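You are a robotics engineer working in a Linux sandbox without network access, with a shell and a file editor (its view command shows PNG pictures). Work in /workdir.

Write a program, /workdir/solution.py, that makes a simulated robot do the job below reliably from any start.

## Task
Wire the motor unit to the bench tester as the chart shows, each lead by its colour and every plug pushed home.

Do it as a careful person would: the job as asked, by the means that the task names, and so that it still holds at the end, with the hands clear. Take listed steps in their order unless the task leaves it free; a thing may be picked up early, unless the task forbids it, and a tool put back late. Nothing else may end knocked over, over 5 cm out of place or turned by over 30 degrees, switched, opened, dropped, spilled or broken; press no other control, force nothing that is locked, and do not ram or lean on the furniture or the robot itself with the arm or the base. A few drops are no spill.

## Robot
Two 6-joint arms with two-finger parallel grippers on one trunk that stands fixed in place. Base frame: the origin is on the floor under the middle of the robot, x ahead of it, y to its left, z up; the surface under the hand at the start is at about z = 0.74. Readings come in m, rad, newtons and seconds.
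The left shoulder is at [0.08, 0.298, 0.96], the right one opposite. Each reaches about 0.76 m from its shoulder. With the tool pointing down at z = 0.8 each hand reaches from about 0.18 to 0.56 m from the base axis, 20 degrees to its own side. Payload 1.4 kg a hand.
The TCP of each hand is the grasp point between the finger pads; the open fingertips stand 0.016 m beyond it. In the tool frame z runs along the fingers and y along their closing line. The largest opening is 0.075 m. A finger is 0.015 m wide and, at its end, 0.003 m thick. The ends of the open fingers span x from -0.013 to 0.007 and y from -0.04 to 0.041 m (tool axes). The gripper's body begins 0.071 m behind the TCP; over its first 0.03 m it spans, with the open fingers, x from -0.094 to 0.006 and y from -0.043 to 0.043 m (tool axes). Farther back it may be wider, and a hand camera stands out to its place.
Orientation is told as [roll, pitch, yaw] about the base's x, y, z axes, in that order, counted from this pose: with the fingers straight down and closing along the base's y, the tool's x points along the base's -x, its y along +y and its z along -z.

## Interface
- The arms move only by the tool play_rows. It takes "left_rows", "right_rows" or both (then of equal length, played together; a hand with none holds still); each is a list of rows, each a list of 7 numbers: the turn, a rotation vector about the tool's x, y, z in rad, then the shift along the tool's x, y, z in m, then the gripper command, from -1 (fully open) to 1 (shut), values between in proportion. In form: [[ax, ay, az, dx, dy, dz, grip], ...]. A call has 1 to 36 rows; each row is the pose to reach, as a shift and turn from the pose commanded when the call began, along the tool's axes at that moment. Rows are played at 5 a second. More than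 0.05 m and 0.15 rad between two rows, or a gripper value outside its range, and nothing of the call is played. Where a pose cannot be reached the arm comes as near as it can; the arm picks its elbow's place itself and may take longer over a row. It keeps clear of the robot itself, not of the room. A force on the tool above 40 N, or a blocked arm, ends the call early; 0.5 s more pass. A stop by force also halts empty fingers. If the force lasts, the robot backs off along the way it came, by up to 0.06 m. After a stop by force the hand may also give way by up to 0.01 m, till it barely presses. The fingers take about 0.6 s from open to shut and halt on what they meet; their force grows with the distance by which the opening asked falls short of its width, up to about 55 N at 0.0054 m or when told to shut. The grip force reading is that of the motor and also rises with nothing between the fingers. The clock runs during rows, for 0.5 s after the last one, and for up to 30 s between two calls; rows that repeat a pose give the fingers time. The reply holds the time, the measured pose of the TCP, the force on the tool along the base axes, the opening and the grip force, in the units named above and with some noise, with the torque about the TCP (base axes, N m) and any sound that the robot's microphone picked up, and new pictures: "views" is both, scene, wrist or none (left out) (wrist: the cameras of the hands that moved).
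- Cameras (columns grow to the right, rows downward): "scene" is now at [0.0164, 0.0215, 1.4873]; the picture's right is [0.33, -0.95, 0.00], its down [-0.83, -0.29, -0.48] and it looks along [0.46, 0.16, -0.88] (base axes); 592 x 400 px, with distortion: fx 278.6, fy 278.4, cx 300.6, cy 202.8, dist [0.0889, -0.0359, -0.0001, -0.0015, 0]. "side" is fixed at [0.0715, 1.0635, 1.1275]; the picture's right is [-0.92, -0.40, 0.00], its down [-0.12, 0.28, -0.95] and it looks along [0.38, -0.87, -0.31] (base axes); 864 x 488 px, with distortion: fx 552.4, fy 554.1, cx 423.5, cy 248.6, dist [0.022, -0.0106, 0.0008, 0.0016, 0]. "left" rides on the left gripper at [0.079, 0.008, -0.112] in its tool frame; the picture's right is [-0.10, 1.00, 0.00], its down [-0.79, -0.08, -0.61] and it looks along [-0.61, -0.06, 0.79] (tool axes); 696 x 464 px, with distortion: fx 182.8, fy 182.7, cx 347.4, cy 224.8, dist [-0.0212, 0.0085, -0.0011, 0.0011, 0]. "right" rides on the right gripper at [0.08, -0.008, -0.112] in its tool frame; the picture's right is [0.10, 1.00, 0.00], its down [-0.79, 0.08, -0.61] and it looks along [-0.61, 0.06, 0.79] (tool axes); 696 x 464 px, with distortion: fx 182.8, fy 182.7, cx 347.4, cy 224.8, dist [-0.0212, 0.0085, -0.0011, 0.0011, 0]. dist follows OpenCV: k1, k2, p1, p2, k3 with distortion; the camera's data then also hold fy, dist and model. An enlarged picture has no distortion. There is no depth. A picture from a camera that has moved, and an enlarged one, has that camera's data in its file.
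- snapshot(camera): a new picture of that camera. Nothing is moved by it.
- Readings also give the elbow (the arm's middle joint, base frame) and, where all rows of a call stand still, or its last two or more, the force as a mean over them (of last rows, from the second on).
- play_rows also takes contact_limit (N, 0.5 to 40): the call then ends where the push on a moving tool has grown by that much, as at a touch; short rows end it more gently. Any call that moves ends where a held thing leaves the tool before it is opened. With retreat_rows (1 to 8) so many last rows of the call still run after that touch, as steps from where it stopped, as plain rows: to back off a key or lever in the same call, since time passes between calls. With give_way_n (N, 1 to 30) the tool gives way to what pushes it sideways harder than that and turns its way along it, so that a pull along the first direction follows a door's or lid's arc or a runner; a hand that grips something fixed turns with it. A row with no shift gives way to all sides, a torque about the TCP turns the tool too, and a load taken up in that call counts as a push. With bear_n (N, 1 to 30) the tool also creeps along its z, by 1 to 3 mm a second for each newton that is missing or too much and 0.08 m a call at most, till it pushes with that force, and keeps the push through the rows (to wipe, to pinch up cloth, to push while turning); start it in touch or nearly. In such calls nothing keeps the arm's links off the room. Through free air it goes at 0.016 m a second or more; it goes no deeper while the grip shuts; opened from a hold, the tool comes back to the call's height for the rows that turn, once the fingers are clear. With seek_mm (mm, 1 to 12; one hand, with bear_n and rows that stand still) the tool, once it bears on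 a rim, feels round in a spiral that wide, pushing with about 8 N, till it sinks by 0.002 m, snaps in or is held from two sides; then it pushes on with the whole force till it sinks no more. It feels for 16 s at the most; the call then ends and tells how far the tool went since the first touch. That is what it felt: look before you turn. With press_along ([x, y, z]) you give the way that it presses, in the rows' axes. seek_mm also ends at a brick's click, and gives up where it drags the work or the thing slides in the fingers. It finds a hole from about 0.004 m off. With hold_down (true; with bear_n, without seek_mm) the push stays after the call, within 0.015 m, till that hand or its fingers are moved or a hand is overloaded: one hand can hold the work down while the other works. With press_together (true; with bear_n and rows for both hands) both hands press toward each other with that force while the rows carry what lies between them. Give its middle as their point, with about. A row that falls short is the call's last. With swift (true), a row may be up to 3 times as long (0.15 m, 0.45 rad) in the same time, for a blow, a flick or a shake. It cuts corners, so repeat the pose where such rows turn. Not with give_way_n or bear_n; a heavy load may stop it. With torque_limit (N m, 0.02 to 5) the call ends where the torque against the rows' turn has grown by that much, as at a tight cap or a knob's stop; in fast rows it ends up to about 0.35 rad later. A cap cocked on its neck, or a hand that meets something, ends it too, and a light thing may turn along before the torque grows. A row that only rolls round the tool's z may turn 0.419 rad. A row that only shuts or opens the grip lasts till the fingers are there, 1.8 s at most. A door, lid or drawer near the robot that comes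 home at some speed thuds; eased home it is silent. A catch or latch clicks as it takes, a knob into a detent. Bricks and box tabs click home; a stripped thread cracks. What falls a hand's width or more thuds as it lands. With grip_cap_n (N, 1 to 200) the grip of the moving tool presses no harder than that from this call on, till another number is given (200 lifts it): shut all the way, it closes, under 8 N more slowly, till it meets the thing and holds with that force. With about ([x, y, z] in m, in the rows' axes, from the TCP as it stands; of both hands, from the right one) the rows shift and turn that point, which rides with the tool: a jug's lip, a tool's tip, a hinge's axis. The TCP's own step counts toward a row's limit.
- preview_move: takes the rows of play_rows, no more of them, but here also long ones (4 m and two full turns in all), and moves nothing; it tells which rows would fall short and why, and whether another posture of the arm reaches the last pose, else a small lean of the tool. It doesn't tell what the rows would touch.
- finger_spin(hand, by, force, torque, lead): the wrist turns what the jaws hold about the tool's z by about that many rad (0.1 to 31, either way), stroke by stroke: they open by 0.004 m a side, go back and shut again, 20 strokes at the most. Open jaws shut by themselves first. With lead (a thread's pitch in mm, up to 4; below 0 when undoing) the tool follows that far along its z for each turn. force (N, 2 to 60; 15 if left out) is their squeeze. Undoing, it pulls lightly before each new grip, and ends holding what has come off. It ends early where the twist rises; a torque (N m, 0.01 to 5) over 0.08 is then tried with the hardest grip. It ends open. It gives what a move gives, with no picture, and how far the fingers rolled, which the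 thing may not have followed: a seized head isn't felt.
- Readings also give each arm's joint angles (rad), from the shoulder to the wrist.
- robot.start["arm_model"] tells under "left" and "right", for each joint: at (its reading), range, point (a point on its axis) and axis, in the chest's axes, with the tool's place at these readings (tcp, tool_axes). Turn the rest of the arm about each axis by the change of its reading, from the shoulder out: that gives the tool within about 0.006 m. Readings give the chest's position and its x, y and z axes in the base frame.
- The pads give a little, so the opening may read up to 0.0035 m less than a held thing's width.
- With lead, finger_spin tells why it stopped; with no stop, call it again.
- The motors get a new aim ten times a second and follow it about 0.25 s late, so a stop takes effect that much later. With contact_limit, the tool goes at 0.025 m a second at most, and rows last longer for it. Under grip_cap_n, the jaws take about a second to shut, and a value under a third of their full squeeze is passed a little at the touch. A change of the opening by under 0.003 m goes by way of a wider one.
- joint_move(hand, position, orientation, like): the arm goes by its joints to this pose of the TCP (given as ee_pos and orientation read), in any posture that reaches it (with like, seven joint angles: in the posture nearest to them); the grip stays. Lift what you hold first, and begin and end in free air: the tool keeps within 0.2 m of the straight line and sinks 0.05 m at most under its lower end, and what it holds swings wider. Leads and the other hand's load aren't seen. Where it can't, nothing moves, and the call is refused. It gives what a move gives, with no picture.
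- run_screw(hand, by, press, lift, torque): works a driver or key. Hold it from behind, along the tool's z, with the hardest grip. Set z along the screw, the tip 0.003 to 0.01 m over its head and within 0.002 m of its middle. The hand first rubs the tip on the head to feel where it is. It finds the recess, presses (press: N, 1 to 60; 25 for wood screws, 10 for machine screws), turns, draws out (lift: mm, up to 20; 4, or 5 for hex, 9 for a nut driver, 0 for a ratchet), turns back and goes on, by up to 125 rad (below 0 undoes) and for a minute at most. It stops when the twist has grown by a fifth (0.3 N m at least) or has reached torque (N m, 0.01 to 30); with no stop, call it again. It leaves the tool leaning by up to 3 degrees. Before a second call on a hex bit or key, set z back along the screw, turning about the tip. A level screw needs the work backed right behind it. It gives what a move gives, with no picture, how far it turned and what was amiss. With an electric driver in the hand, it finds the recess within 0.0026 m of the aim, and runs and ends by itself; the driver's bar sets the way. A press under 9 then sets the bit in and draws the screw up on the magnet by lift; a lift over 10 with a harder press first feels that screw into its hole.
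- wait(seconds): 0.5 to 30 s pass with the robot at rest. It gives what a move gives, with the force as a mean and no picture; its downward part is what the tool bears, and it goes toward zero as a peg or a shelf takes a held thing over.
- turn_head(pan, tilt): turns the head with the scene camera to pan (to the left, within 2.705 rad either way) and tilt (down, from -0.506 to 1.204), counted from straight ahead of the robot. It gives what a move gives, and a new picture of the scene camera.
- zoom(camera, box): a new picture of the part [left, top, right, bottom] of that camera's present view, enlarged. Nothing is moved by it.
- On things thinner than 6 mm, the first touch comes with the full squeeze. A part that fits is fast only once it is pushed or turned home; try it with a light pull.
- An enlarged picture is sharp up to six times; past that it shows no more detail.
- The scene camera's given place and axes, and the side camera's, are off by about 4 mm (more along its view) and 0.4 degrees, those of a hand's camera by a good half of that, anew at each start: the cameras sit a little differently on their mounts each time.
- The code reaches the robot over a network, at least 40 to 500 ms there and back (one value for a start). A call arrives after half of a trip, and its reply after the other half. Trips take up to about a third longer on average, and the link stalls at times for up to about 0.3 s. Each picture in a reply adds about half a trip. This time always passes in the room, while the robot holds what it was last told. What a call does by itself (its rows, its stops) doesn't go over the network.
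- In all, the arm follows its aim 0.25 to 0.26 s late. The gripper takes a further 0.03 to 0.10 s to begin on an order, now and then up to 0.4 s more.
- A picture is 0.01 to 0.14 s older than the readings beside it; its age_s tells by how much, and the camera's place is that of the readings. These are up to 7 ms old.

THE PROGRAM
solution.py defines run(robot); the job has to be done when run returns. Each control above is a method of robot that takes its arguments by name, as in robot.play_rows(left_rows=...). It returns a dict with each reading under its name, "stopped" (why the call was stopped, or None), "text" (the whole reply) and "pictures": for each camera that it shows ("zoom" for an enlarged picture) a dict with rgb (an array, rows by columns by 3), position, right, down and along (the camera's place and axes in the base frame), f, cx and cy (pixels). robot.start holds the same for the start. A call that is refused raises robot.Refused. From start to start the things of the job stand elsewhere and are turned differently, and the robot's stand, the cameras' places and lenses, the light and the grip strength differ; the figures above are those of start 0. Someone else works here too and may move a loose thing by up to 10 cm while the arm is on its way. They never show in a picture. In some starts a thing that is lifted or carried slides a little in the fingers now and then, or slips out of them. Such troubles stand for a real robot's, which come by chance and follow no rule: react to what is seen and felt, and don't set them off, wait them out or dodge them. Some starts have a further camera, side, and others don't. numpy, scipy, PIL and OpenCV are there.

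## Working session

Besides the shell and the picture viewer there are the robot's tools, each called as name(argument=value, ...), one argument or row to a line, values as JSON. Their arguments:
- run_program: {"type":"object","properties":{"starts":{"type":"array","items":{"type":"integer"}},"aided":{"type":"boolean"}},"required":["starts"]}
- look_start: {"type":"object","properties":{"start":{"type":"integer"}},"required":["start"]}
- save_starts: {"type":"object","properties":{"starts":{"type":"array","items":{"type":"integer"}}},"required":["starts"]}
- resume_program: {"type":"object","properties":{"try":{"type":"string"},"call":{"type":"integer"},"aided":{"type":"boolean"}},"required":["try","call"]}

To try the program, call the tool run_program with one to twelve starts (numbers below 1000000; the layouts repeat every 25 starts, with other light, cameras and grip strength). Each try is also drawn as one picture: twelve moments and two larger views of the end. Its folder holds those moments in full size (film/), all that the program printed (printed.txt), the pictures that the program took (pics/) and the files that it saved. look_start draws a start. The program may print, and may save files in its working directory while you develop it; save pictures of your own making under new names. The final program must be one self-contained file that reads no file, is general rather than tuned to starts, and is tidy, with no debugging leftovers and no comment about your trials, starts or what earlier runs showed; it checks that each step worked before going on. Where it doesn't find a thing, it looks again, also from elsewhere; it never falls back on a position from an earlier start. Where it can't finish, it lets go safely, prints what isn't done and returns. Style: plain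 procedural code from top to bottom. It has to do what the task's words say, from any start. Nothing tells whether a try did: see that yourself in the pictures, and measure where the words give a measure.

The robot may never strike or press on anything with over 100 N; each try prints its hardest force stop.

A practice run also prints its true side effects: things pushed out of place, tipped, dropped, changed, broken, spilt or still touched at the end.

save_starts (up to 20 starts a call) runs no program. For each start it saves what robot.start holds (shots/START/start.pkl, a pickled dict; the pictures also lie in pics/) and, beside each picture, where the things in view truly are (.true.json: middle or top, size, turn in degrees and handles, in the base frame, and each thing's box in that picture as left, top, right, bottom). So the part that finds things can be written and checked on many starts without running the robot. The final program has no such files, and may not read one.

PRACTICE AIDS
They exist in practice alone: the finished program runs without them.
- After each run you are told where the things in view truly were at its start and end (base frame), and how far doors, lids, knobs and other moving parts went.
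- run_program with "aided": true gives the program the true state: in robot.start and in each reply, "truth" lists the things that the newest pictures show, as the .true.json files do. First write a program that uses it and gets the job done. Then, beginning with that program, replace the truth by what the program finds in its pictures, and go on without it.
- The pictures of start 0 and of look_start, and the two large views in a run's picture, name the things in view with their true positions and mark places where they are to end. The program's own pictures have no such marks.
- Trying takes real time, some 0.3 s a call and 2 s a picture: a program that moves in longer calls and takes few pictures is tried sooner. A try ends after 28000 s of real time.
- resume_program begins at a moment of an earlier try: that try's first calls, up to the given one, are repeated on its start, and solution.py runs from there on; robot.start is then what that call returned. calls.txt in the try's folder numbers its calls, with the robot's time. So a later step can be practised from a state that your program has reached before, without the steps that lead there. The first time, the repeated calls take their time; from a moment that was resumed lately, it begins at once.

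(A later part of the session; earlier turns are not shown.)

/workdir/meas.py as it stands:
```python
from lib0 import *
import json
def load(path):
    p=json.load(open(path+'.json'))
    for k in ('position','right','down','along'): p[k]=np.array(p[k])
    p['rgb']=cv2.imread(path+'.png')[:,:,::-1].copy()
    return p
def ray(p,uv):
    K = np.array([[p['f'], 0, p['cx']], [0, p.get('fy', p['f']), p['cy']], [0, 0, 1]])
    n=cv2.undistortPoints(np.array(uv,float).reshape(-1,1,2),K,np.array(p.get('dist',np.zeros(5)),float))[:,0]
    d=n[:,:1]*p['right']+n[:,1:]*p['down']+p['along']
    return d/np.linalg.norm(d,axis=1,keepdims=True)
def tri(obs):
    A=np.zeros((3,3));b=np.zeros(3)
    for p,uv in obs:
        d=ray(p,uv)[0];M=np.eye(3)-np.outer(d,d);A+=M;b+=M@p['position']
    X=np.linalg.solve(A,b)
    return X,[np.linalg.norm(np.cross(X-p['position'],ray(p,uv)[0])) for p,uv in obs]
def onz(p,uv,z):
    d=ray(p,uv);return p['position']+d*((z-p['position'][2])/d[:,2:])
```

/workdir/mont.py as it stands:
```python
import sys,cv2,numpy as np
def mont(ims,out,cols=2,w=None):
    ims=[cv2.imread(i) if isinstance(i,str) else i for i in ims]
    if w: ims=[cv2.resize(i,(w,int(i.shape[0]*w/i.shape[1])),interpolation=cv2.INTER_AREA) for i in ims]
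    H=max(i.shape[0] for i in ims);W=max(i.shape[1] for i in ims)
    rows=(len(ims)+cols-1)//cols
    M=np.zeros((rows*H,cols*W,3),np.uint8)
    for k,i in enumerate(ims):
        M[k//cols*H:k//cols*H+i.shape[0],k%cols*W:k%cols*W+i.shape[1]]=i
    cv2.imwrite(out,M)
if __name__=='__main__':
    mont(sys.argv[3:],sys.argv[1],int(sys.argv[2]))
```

View /tmp/s11002.png

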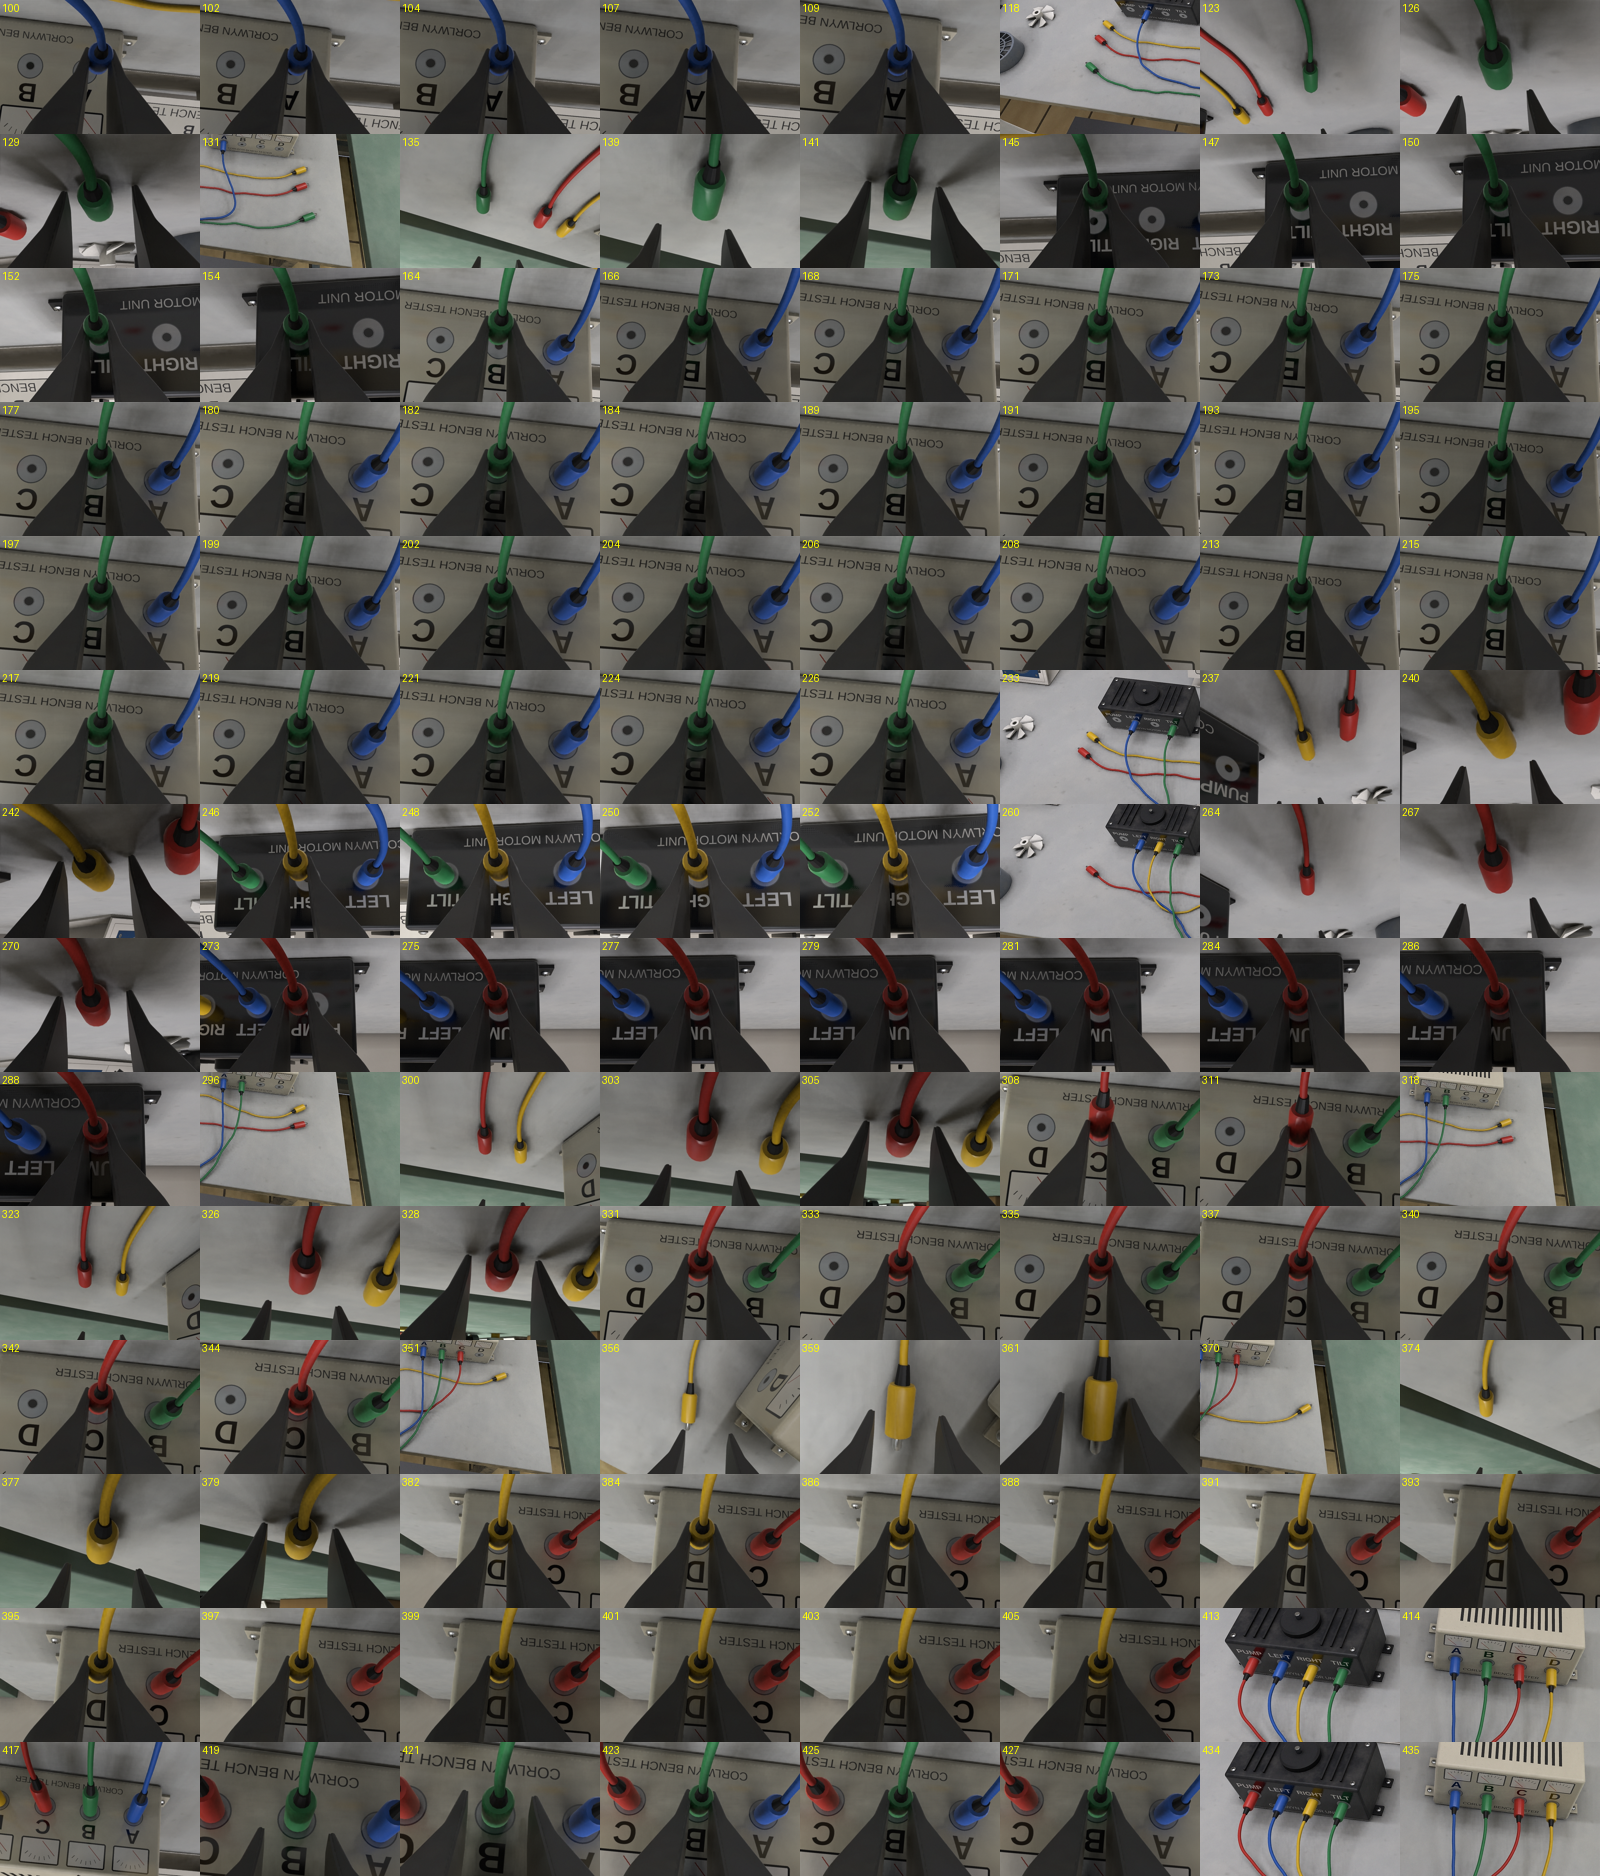

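View /tmp/s11019.png

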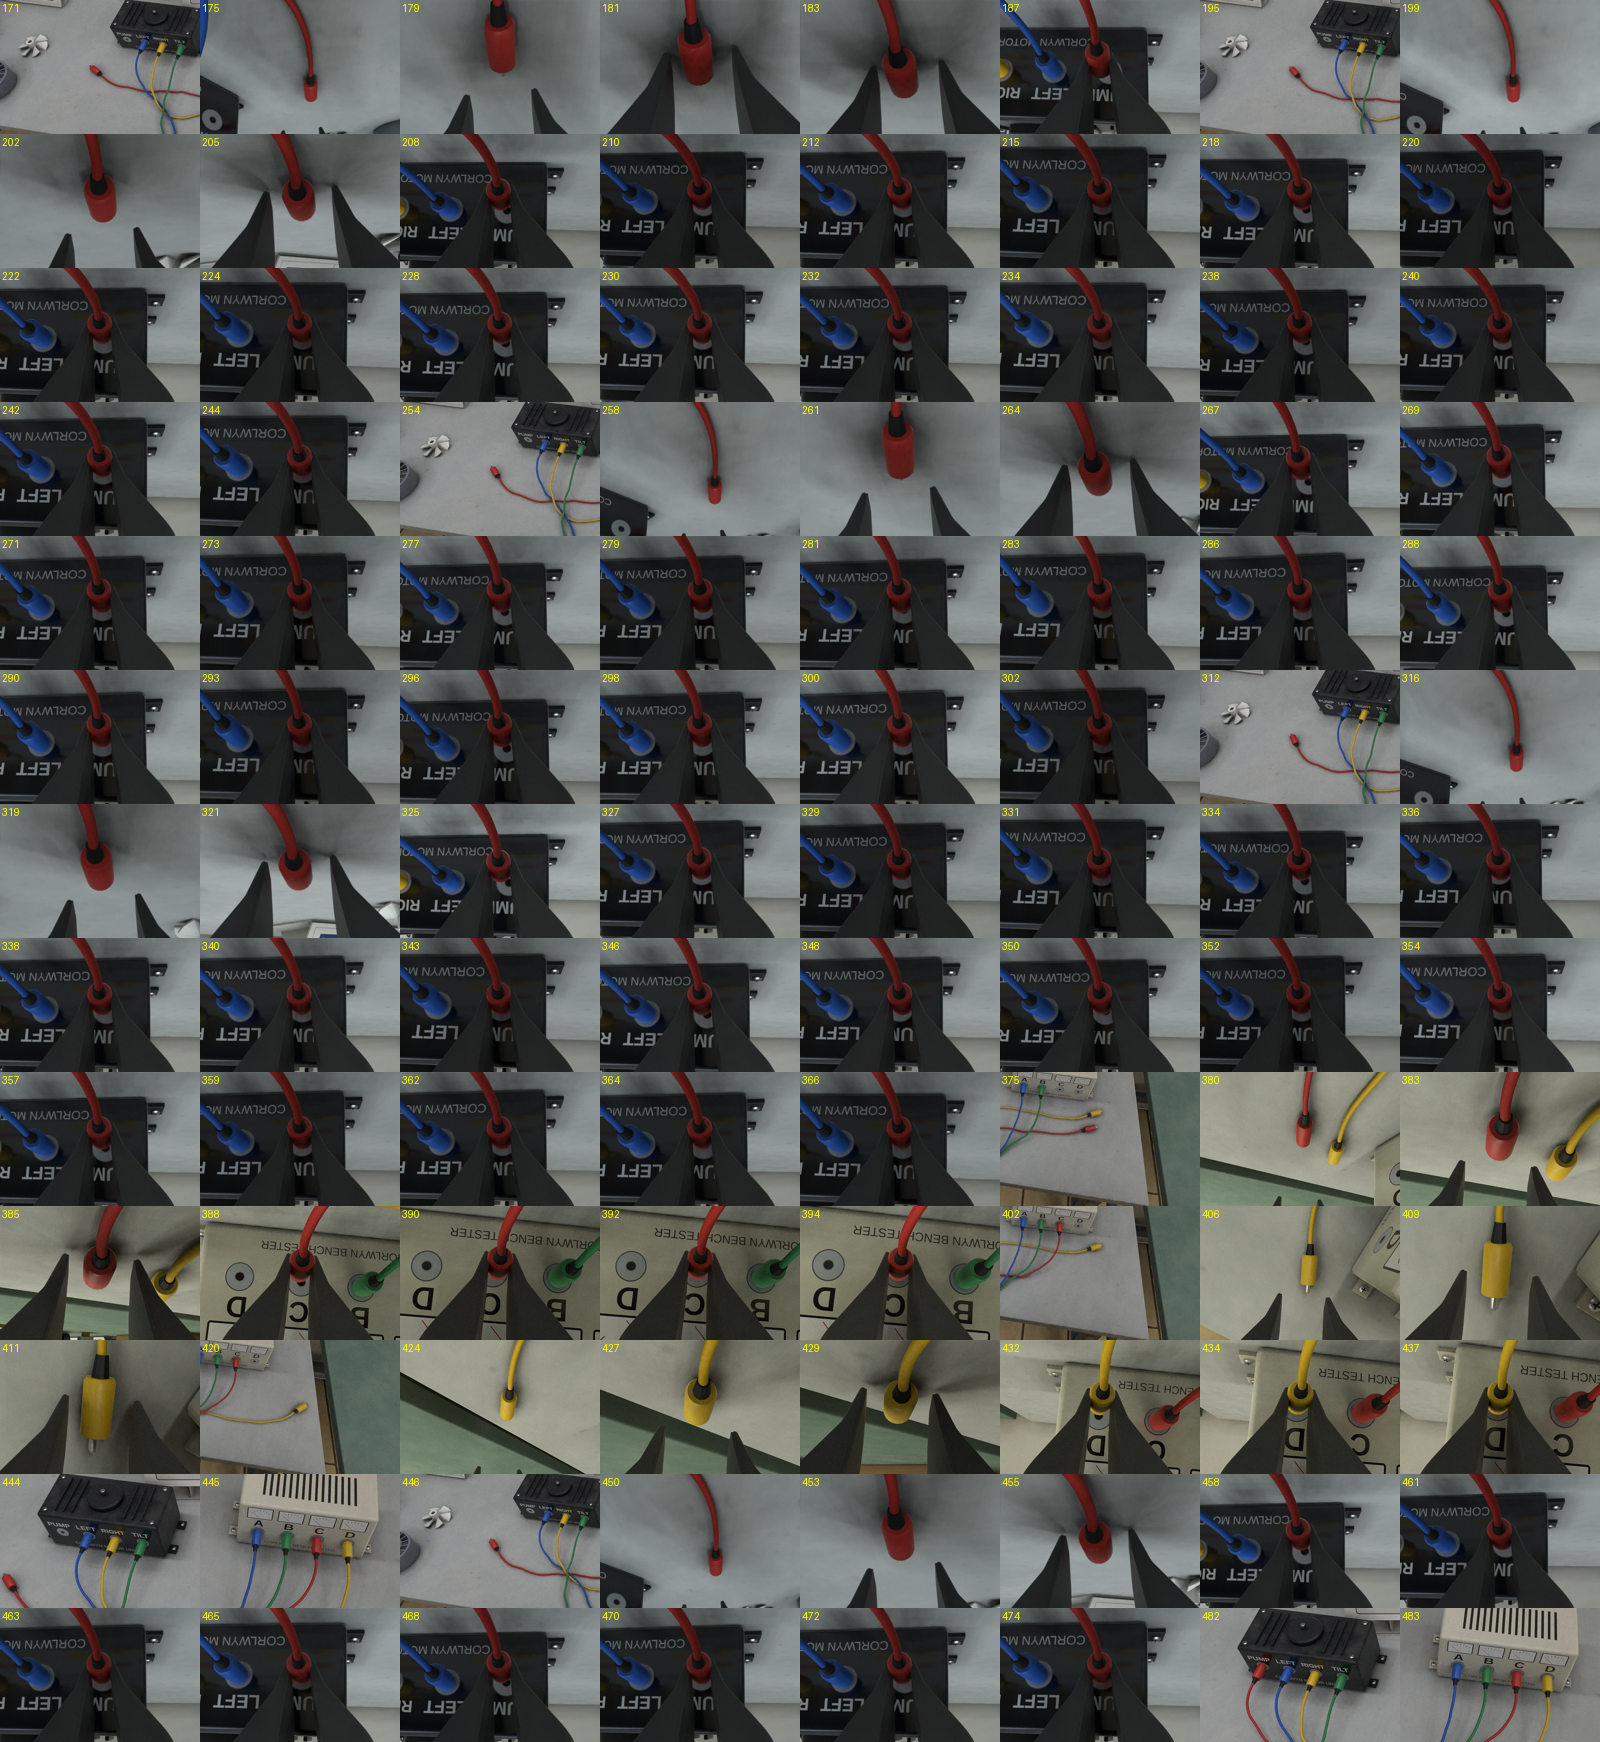

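```bash
cd /workdir; cat dev.py; sed -n 1,330p solution.py
```

```text
import pickle,json,glob,sys,time
DEBUG=True
for f in sorted(glob.glob('/workdir/src/[a-f]_*.py')): exec(open(f).read())
from meas import load
from mont import mont
np.set_printoptions(precision=4,suppress=True,linewidth=200)
def pics(run): return sorted(f[:-4] for f in glob.glob(f'/workdir/runs/{run}/pics/*_zoom.png'))
def callpic(run,n):
    """picture of call n"""
    kinds=[l.split()[3] for l in open(f'/workdir/runs/{run}/calls.txt')]
    return load(pics(run)[kinds[:n].count('zoom')-1])
def rpic(run,base,n):
    """picture of call n of a run resumed at call base"""
    kinds=[l.split()[3] for l in open(f'/workdir/runs/{run}/calls.txt')]
    return load(pics(run)[kinds[base:base+n].count('zoom')-1])
def show(ps,name='tmp/v.png',cols=3,size=(522,348)):
    ims=[cv2.resize(p['rgb'],size) for p in ps]
    while len(ims)%cols: ims.append(0*ims[0])
    cv2.imwrite(name,np.vstack([np.hstack(ims[i:i+cols]) for i in range(0,len(ims),cols)])[:,:,::-1])
"""Wire the motor unit to the bench tester as the chart shows.

The head camera reads the chart and finds the sockets and the plugs. Each plug is picked up by
its barrel, lined up with its socket in the hand camera and pushed in until it snaps home.
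Lengths are in m, angles in rad, and places in the base frame unless told otherwise.
"""
from contextlib import suppress
from itertools import chain, product

import cv2
import numpy as np
from scipy.optimize import least_squares
from scipy.spatial.transform import Rotation

UP = np.array([0.0, 0.0, 1.0])
SIDE = {'left': 1, 'right': -1}
HUES = {'red': 0, 'yellow': 44, 'green': 138, 'blue': 222}
HUE_LIMITS = {'red': (16, 0.45), 'yellow': (14, 0.54), 'green': (35, 0.34), 'blue': (25, 0.42)}
# Against the pale bench, a plug's colour fades out this many pixels short of its edge.
EDGE_INSET = 0.5

# A plug: outlines as (place along the axis from the barrel's middle, radius); the pin leads.
BARREL = [(0.014, 0.0069), (0.0134, 0.0075), (-0.0125, 0.0075), (-0.014, 0.0063)]
SLEEVE = [(-0.014, 0.0041), (-0.023, 0.0029)]
PLUG_RADIUS = 0.0075
CABLE_RADIUS = 0.0025
PIN_TIP = 0.023
PIN_LENGTH = 0.009
LEAD_SPAN = 0.68
# Where else a plug may be, as (along, across, up, pitch) from where it is expected.
OTHER_GUESSES = [(0, 0, 0, 0.25), (0, 0, 0, -0.25), (0, 0, 0.005, 0), (0, 0, -0.005, 0), (-0.008, 0, 0, 0),
                 (0, 0.005, 0, 0), (0, -0.005, 0, 0)]

# The bench and the two boxes. A face's frame has x into the box, y to the left and z up.
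TABLE_Z = 0.74
OPEN_GROUND_X = 0.35
SOCKET_Z = 0.782
SOCKET_PITCH = 0.048
SOCKET_Y = SOCKET_PITCH * np.array([1.5, 0.5, -0.5, -1.5])
RING_PROUD = 0.0004
BOX_HALF_WIDTH = 0.105
BOX_DEPTH = 0.11
BOX_HEIGHT = {'motor unit': 0.088, 'tester': 0.112}
OVER_BOXES = 0.15

# The picture kept of a face: its extent (y, y, z, z), pixel size and the half size of a patch.
FACE_SPAN = (-0.100, 0.100, -0.034, 0.040)
FACE_PIXEL = 0.0004
PATCH = 14

# The hand. It leans forward by TILT, so that a plug taken from the table lies level in it.
TILT = np.radians(43)
OPEN, EASED, SHUT = 0.18, 0.3, 1.0
FINGER_REACH = 0.016
FINGERTIP = np.array([(0.0055, 0, 0.0145), (-0.0125, 0, 0.0145), (0.0055, 0.0077, -0.0125), (0.0055, 0.0028, 0.0148)])
HAND_EDGES = [[(0.006, 0.019, 0.016), (-0.006, 0.019, 0.016), (-0.058, 0.032, -0.0385), (-0.094, 0.043, -0.049),
               (-0.094, 0.043, -0.1), (0.006, 0.043, -0.1), (0.006, 0.043, -0.055), (0.006, 0.019, 0.016)],
              [(-0.094, 0.0, -0.055), (-0.094, 0.043, -0.055), (-0.06, 0.043, -0.055), (0.006, 0.043, -0.055),
               (0.006, 0.0, -0.055), (0.006, 0.0, -0.1), (0.006, 0.043, -0.1)],
              [(0.006, 0.015, -0.13), (0.065, 0.02, -0.095), (0.1, 0.02, -0.12)]]
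HAND_POINTS = np.concatenate([np.linspace(a, b, 8) * [1, side, 1] for edge in HAND_EDGES
                              for a, b in zip(edge, edge[1:]) for side in (-1, 1)])
# A grasp: the hand's twist against the plug, its tilt, its lean to one side, and its place along and aside.
PLUGGING_TURNS = [(twist, TILT, 0.0) for twist in np.radians([0, 8, -8, 16, -16, 24, -24, 32, -32])]
MOVING_TURNS = [(twist + flip, tilt, 0.0) for twist in np.radians([0, 12, -12, 23, -23, 32, -32])
                for tilt in (0.3, 0.0, TILT, -0.3, -0.15) for flip in (0.0, np.pi)]
LEANING_TURNS = [(twist, tilt, lean) for lean in (0.25, -0.25, 0.35, -0.35) for twist, tilt, _ in MOVING_TURNS
                 if abs(tilt) < TILT]
TAIL_GRASPS = [(twist, TILT, 0.0, -0.034, 0.0) for twist in (0.0, 0.4, -0.4, 0.8, -0.8)]
CABLE_GRASPS = [(*turns, 0.0, 0.0) for turns in MOVING_TURNS]
SQUARE_GRASP = (0.0, TILT, 0.0, -0.001, 0.0)
JOINTS = [0, 1, 3, 4, 5, 6]
JOINT_STIFFNESS = np.array([250.0, 280.0, 250.0, 11.0, 11.0, 8.0])
HEAD_POSES = [(0.15, 0.95), (0.5, 0.9), (-0.25, 0.9), (0.15, 0.65)]


# ---------------------------------------------------------------- geometry

def unit(v):
    return v / np.linalg.norm(v, axis=-1, keepdims=True)


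def turn(rotvec):
    return Rotation.from_rotvec(rotvec).as_matrix()


def turn_between(start, end):
    """The rotation vector, in base axes, that takes one set of axes to another."""
    return Rotation.from_matrix(end @ start.T).as_rotvec()


def direction(yaw, pitch=0.0):
    return np.array([np.cos(yaw) * np.cos(pitch), np.sin(yaw) * np.cos(pitch), np.sin(pitch)])


def heading(axis):
    return np.arctan2(axis[1], axis[0])


def frame_along(axis):
    left = unit(np.cross(UP, axis))
    return np.column_stack([axis, left, np.cross(axis, left)])


def tool_axes(roll, pitch, yaw):
    return Rotation.from_euler('xyz', [roll, pitch, yaw]).as_matrix() @ np.diag([-1.0, 1.0, -1.0])


def face_points(face, yz):
    origin, axes = face
    return origin + np.asarray(yz) @ axes[:, 1:].T


def socket_place(face, socket):
    return face_points(face, [SOCKET_Y[socket], 0.0])


# ---------------------------------------------------------------- pictures

def project(pic, points):
    points = np.asarray(points) - pic['position']
    depth = np.maximum(points @ pic['along'], 1e-3)
    x, y = points @ pic['right'] / depth, points @ pic['down'] / depth
    return np.stack([pic['f'] * x + pic['cx'], pic.get('fy', pic['f']) * y + pic['cy']], -1)


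def rays(pic, pixels):
    pixels = np.asarray(pixels, float)
    x = (pixels[..., :1] - pic['cx']) / pic['f']
    y = (pixels[..., 1:] - pic['cy']) / pic.get('fy', pic['f'])
    return unit(x * pic['right'] + y * pic['down'] + pic['along'])


def at_height(pic, pixels, z):
    ray = rays(pic, pixels)
    return pic['position'] + ray * (z - pic['position'][2]) / np.minimum(ray[..., 2:], -0.02)


def pixels_per_metre(pic, points):
    return pic['f'] / np.maximum((points - pic['position']) @ pic['along'], 0.02)


def sample(image, pixels):
    """The image's values at a table of pixel places."""
    return cv2.remap(image, np.ascontiguousarray(pixels, np.float32), None, cv2.INTER_LINEAR,
                     borderMode=cv2.BORDER_REPLICATE)


def blur(image, sigma):
    return cv2.GaussianBlur(image.astype(np.float32), (0, 0), sigma)


def grey(pic):
    return pic['rgb'].astype(np.float32).mean(2)


def colour_mask(pic, colour, strictness=1.0):
    """Pixels of that colour, once the camera's cast is taken off by the picture's pale parts."""
    rgb = blur(pic['rgb'], 0.8) + 1
    some = rgb[::4, ::4].reshape(-1, 3)
    pale = np.vstack([some[(some.min(1) > 0.75 * some.max(1)) & (some.min(1) > 50)], np.ones(3)])
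    white = np.median(pale / pale.mean(1, keepdims=True), 0).astype(np.float32)
    hue, saturation, value = cv2.split(cv2.cvtColor(rgb / white, cv2.COLOR_RGB2HSV))
    spread, least = HUE_LIMITS[colour]
    near = np.abs((hue - HUES[colour] + 180) % 360 - 180) < spread
    return (near & (saturation > strictness * least) & (value * saturation > 14)).astype(np.uint8)


def tint(pic, colour):
    """How far each pixel leans from grey toward the colour; a white sheen leaves it unchanged."""
    red, green, blue = cv2.split(blur(pic['rgb'], 0.7))
    lean = (red - (green + blue) / 2 + 0.866j * (green - blue)) * np.exp(-1j * np.radians(HUES[colour]))
    return np.maximum(lean.real - 0.7 * np.abs(lean.imag), 0).astype(np.float32)


def peak(scores):
    """The place (column, row) of the highest score, between the pixels, and that score."""
    row, col = np.unravel_index(scores.argmax(), scores.shape)
    if not (0 < row < scores.shape[0] - 1 and 0 < col < scores.shape[1] - 1):
        return np.array([col, row], float), 0.0
    shift = [vertex(*scores[row, col - 1:col + 2]), vertex(*scores[row - 1:row + 2, col])]
    return np.array([col, row]) + shift, float(scores[row, col])


def vertex(before, middle, after):
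    return np.clip((before - after) / (2 * np.minimum(before - 2 * middle + after, -1e-9)), -1, 1)


def rows_of_four(points, tolerance):
    """Index lists of four points in a line with even steps, to within that part of a step."""
    rows = []
    for first in range(len(points)):
        for last in range(len(points)):
            step = (points[last] - points[first]) / 3
            misses = np.linalg.norm(points[:, None] - points[first] - np.arange(4)[:, None] * step, axis=2)
            if misses.min(0).max() < tolerance * np.linalg.norm(step):
                rows.append(misses.argmin(0))
    return rows


# ---------------------------------------------------------------- seeing plugs

def outline(pic, centre, axis, profile):
    """Sides (start, run, outward normal) of the outline of a round part in the picture."""
    angles = np.linspace(0, 2 * np.pi, 48, endpoint=False)
    circle = np.column_stack([np.cos(angles), np.sin(angles)]) @ frame_along(axis)[:, 1:].T
    pixels = project(pic, np.concatenate([centre + s * axis + r * circle for s, r in profile]))
    corners = pixels[cv2.convexHull(pixels.astype(np.float32), returnPoints=False)[:, 0]]
    runs = np.roll(corners, -1, 0) - corners
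    keep = np.linalg.norm(runs, axis=1) > 1e-3
    return corners[keep], runs[keep], unit(runs[keep])[:, ::-1] * [1, -1]


def beyond(sides, pixels):
    """How far pixels lie outside an outline."""
    corners, _, normals = sides
    return (pixels @ normals.T - np.sum(normals * corners, 1)).max(1)


def along_outline(sides, count):
    corners, runs, normals = sides
    lengths = np.linalg.norm(runs, axis=1)
    starts = np.cumsum(lengths) - lengths
    places = (np.arange(count) + 0.5) / count * lengths.sum()
    k = np.searchsorted(starts, places) - 1
    return corners[k] + runs[k] * ((places - starts[k]) / lengths[k])[:, None], normals[k]


def colour_edges(tinted, pixels, normals, reach):
    """From each pixel, the nearby place along its normal where the colour ends."""
    steps = np.arange(-reach - 3, reach + 3.01, 0.5)
    values = sample(tinted, pixels[:, None] + steps[:, None] * normals[:, None])
    fall = values[:, 5:-7] - values[:, 7:-5]
    ends = np.clip(1 - values[:, 12:] / (values[:, 1:-11] + 1) - 0.3, 0, 1)
    score = fall * ends
    best, rows = np.clip(score.argmax(1), 1, score.shape[1] - 2), np.arange(len(pixels))
    shift = steps[best + 6] + 0.5 * vertex(fall[rows, best - 1], fall[rows, best], fall[rows, best + 1])
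    return (pixels + shift[:, None] * normals)[score[rows, best] > 1.2]


def fit_plug(pic, colour, centre, axis, doubt, held=False):
    """Fit the plug's shape to the picture, from a guess that is good to about `doubt`
    (along, across, up, yaw, pitch). Gives centre, axis and the part of the outline that fits."""
    tinted, frame = tint(pic, colour), frame_along(axis)
    radius = PLUG_RADIUS * pixels_per_metre(pic, centre)
    x, nudges = np.zeros(5), np.diag([2e-5] * 3 + [5e-4] * 2)

    def placed(x):
        return centre + frame @ x[:3], frame @ direction(x[3], x[4])

    def misses(x):
        return np.concatenate([beyond(outline(pic, *placed(x), BARREL), rim) + (0 if held else EDGE_INSET),
                               beyond(outline(pic, *placed(x), SLEEVE), collar)])

    def residuals(x):
        miss = misses(x) / max(0.7, reach / 4)
        return np.concatenate([0.4 * np.sign(miss) * np.sqrt(np.log1p(miss ** 2)), x / doubt])

    def slopes(x):
        here = residuals(x)
        return np.column_stack([(residuals(x + nudge) - here) / nudge.sum() for nudge in nudges])

    for part in (0.6, 0.35, 0.15, 0.07):
        reach = max(2, round(part * radius))
        middle, forward = placed(x)
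        pixels, normals = along_outline(outline(pic, middle, forward, BARREL), 120)
        if held:
            # The fingers hide the upper flanks.
            rear, above = project(pic, middle - 0.0125 * forward + [0 * UP, 0.001 * UP])
            clear = ((pixels - rear) @ (above - rear) < 0) | (normals @ unit(above - rear) > 0.7)
            pixels, normals = pixels[clear], normals[clear]
        rim, wanted = colour_edges(tinted, pixels, normals, reach), len(pixels)
        if len(rim) < 20:
            return centre, axis, 0.0
        pixels, normals = along_outline(outline(pic, middle, forward, SLEEVE), 40)
        on_barrel = beyond(outline(pic, middle, forward, BARREL), pixels) < -0.25 * radius
        collar = np.empty((0, 2))
        if on_barrel.any() and forward @ unit(middle - pic['position']) > 0.5:
            collar = colour_edges(tinted, pixels[on_barrel], -normals[on_barrel], reach)
        x = least_squares(residuals, x, slopes, x_scale=nudges.sum(1), max_nfev=12).x
    fitting = np.abs(misses(x)[:len(rim)]) < max(0.8, 0.025 * radius)
    return *placed(x), fitting.sum() / wanted


def refit_plug(pic, colour, centre, axis, doubt, held=False):
    """Like fit_plug, but where the guess fits badly the plug is also sought round about it."""
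    fits, frame = [fit_plug(pic, colour, centre, axis, doubt, held)], frame_along(axis)
    if fits[0][2] < 0.65:
        fits += [fit_plug(pic, colour, centre + frame @ move, frame @ direction(0, slope),
                          np.multiply(doubt, [2, 1, 2, 1, 2]), held) for *move, slope in OTHER_GUESSES]
    return max(fits, key=lambda each: each[2] + 0.12 * (each is fits[0]))


def likeliest_axis(pic, coloured, centre):
    """The level axis that best explains a coloured blob as a barrel with its dark sleeve and
    its cable behind it, and a score for that."""
    frames = np.array([frame_along(direction(yaw)) for yaw in np.radians(np.arange(0, 360, 10))])
    body = [[s, t, 0] for s in (-0.011, 0.011) for t in (-0.005, 0.005)]
    flanks = [[s, t, 0] for s in (-0.008, 0.008) for t in (-0.013, 0.013)]
    sleeve = [[-s, 0, 0.001] for s in (0.017, 0.019, 0.021)]
    cable = [[-s, 0, 0] for s in (0.026, 0.029, 0.032)]

    def seen(image, spots):
        return sample(image, project(pic, centre + np.array(spots) @ frames.transpose(0, 2, 1))).mean(1)

    light = blur(pic['rgb'].max(2), 1.0)
    dark = np.clip(1 - seen(light, sleeve) / (seen(light, body) + 1), 0, 1)
    score = seen(coloured, body) - seen(coloured, flanks) + dark + 0.5 * seen(coloured, cable)
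    # In doubt, the plug points away from the robot.
    best = np.argmax(score + 0.15 * frames[:, 0, 0])
    return frames[best, :, 0], score[best]


def lying_plugs(pic, colour, doubt_up, pitches):
    """The plugs of that colour that lie on the table in the picture, as (centre, axis)."""
    height, width = pic['rgb'].shape[:2]
    pixels = np.stack(np.meshgrid(np.arange(width), np.arange(height)), -1)
    scale = pixels_per_metre(pic, at_height(pic, pixels, TABLE_Z + PLUG_RADIUS))
    plugs, blobs_taken = [], []
    # The last pass bridges a cable that hangs across the plug.
    for strictness, gap in ((0.7, 3), (1.0, 3), (0.45, 3), (0.7, int(0.004 * np.median(scale)) * 2 + 1)):
        mask = cv2.morphologyEx(colour_mask(pic, colour, strictness), cv2.MORPH_CLOSE, np.ones((gap, gap)))
        thick = (cv2.distanceTransform(mask, cv2.DIST_L2, 5) > 0.0043 * scale) & (scale > 500)
        _, _, blobs, middles = cv2.connectedComponentsWithStats(thick.astype(np.uint8))
        for blob, middle in list(zip(blobs, middles))[1:30]:
            place = at_height(pic, middle, TABLE_Z + PLUG_RADIUS)
            size = 0.018 * pixels_per_metre(pic, place)
            if (blob[2:4].max() > 3 * size or min(*middle, *([width, height] - middle)) < size
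                    or any(np.linalg.norm(middle - taken) < size for taken in blobs_taken)):
                continue
```

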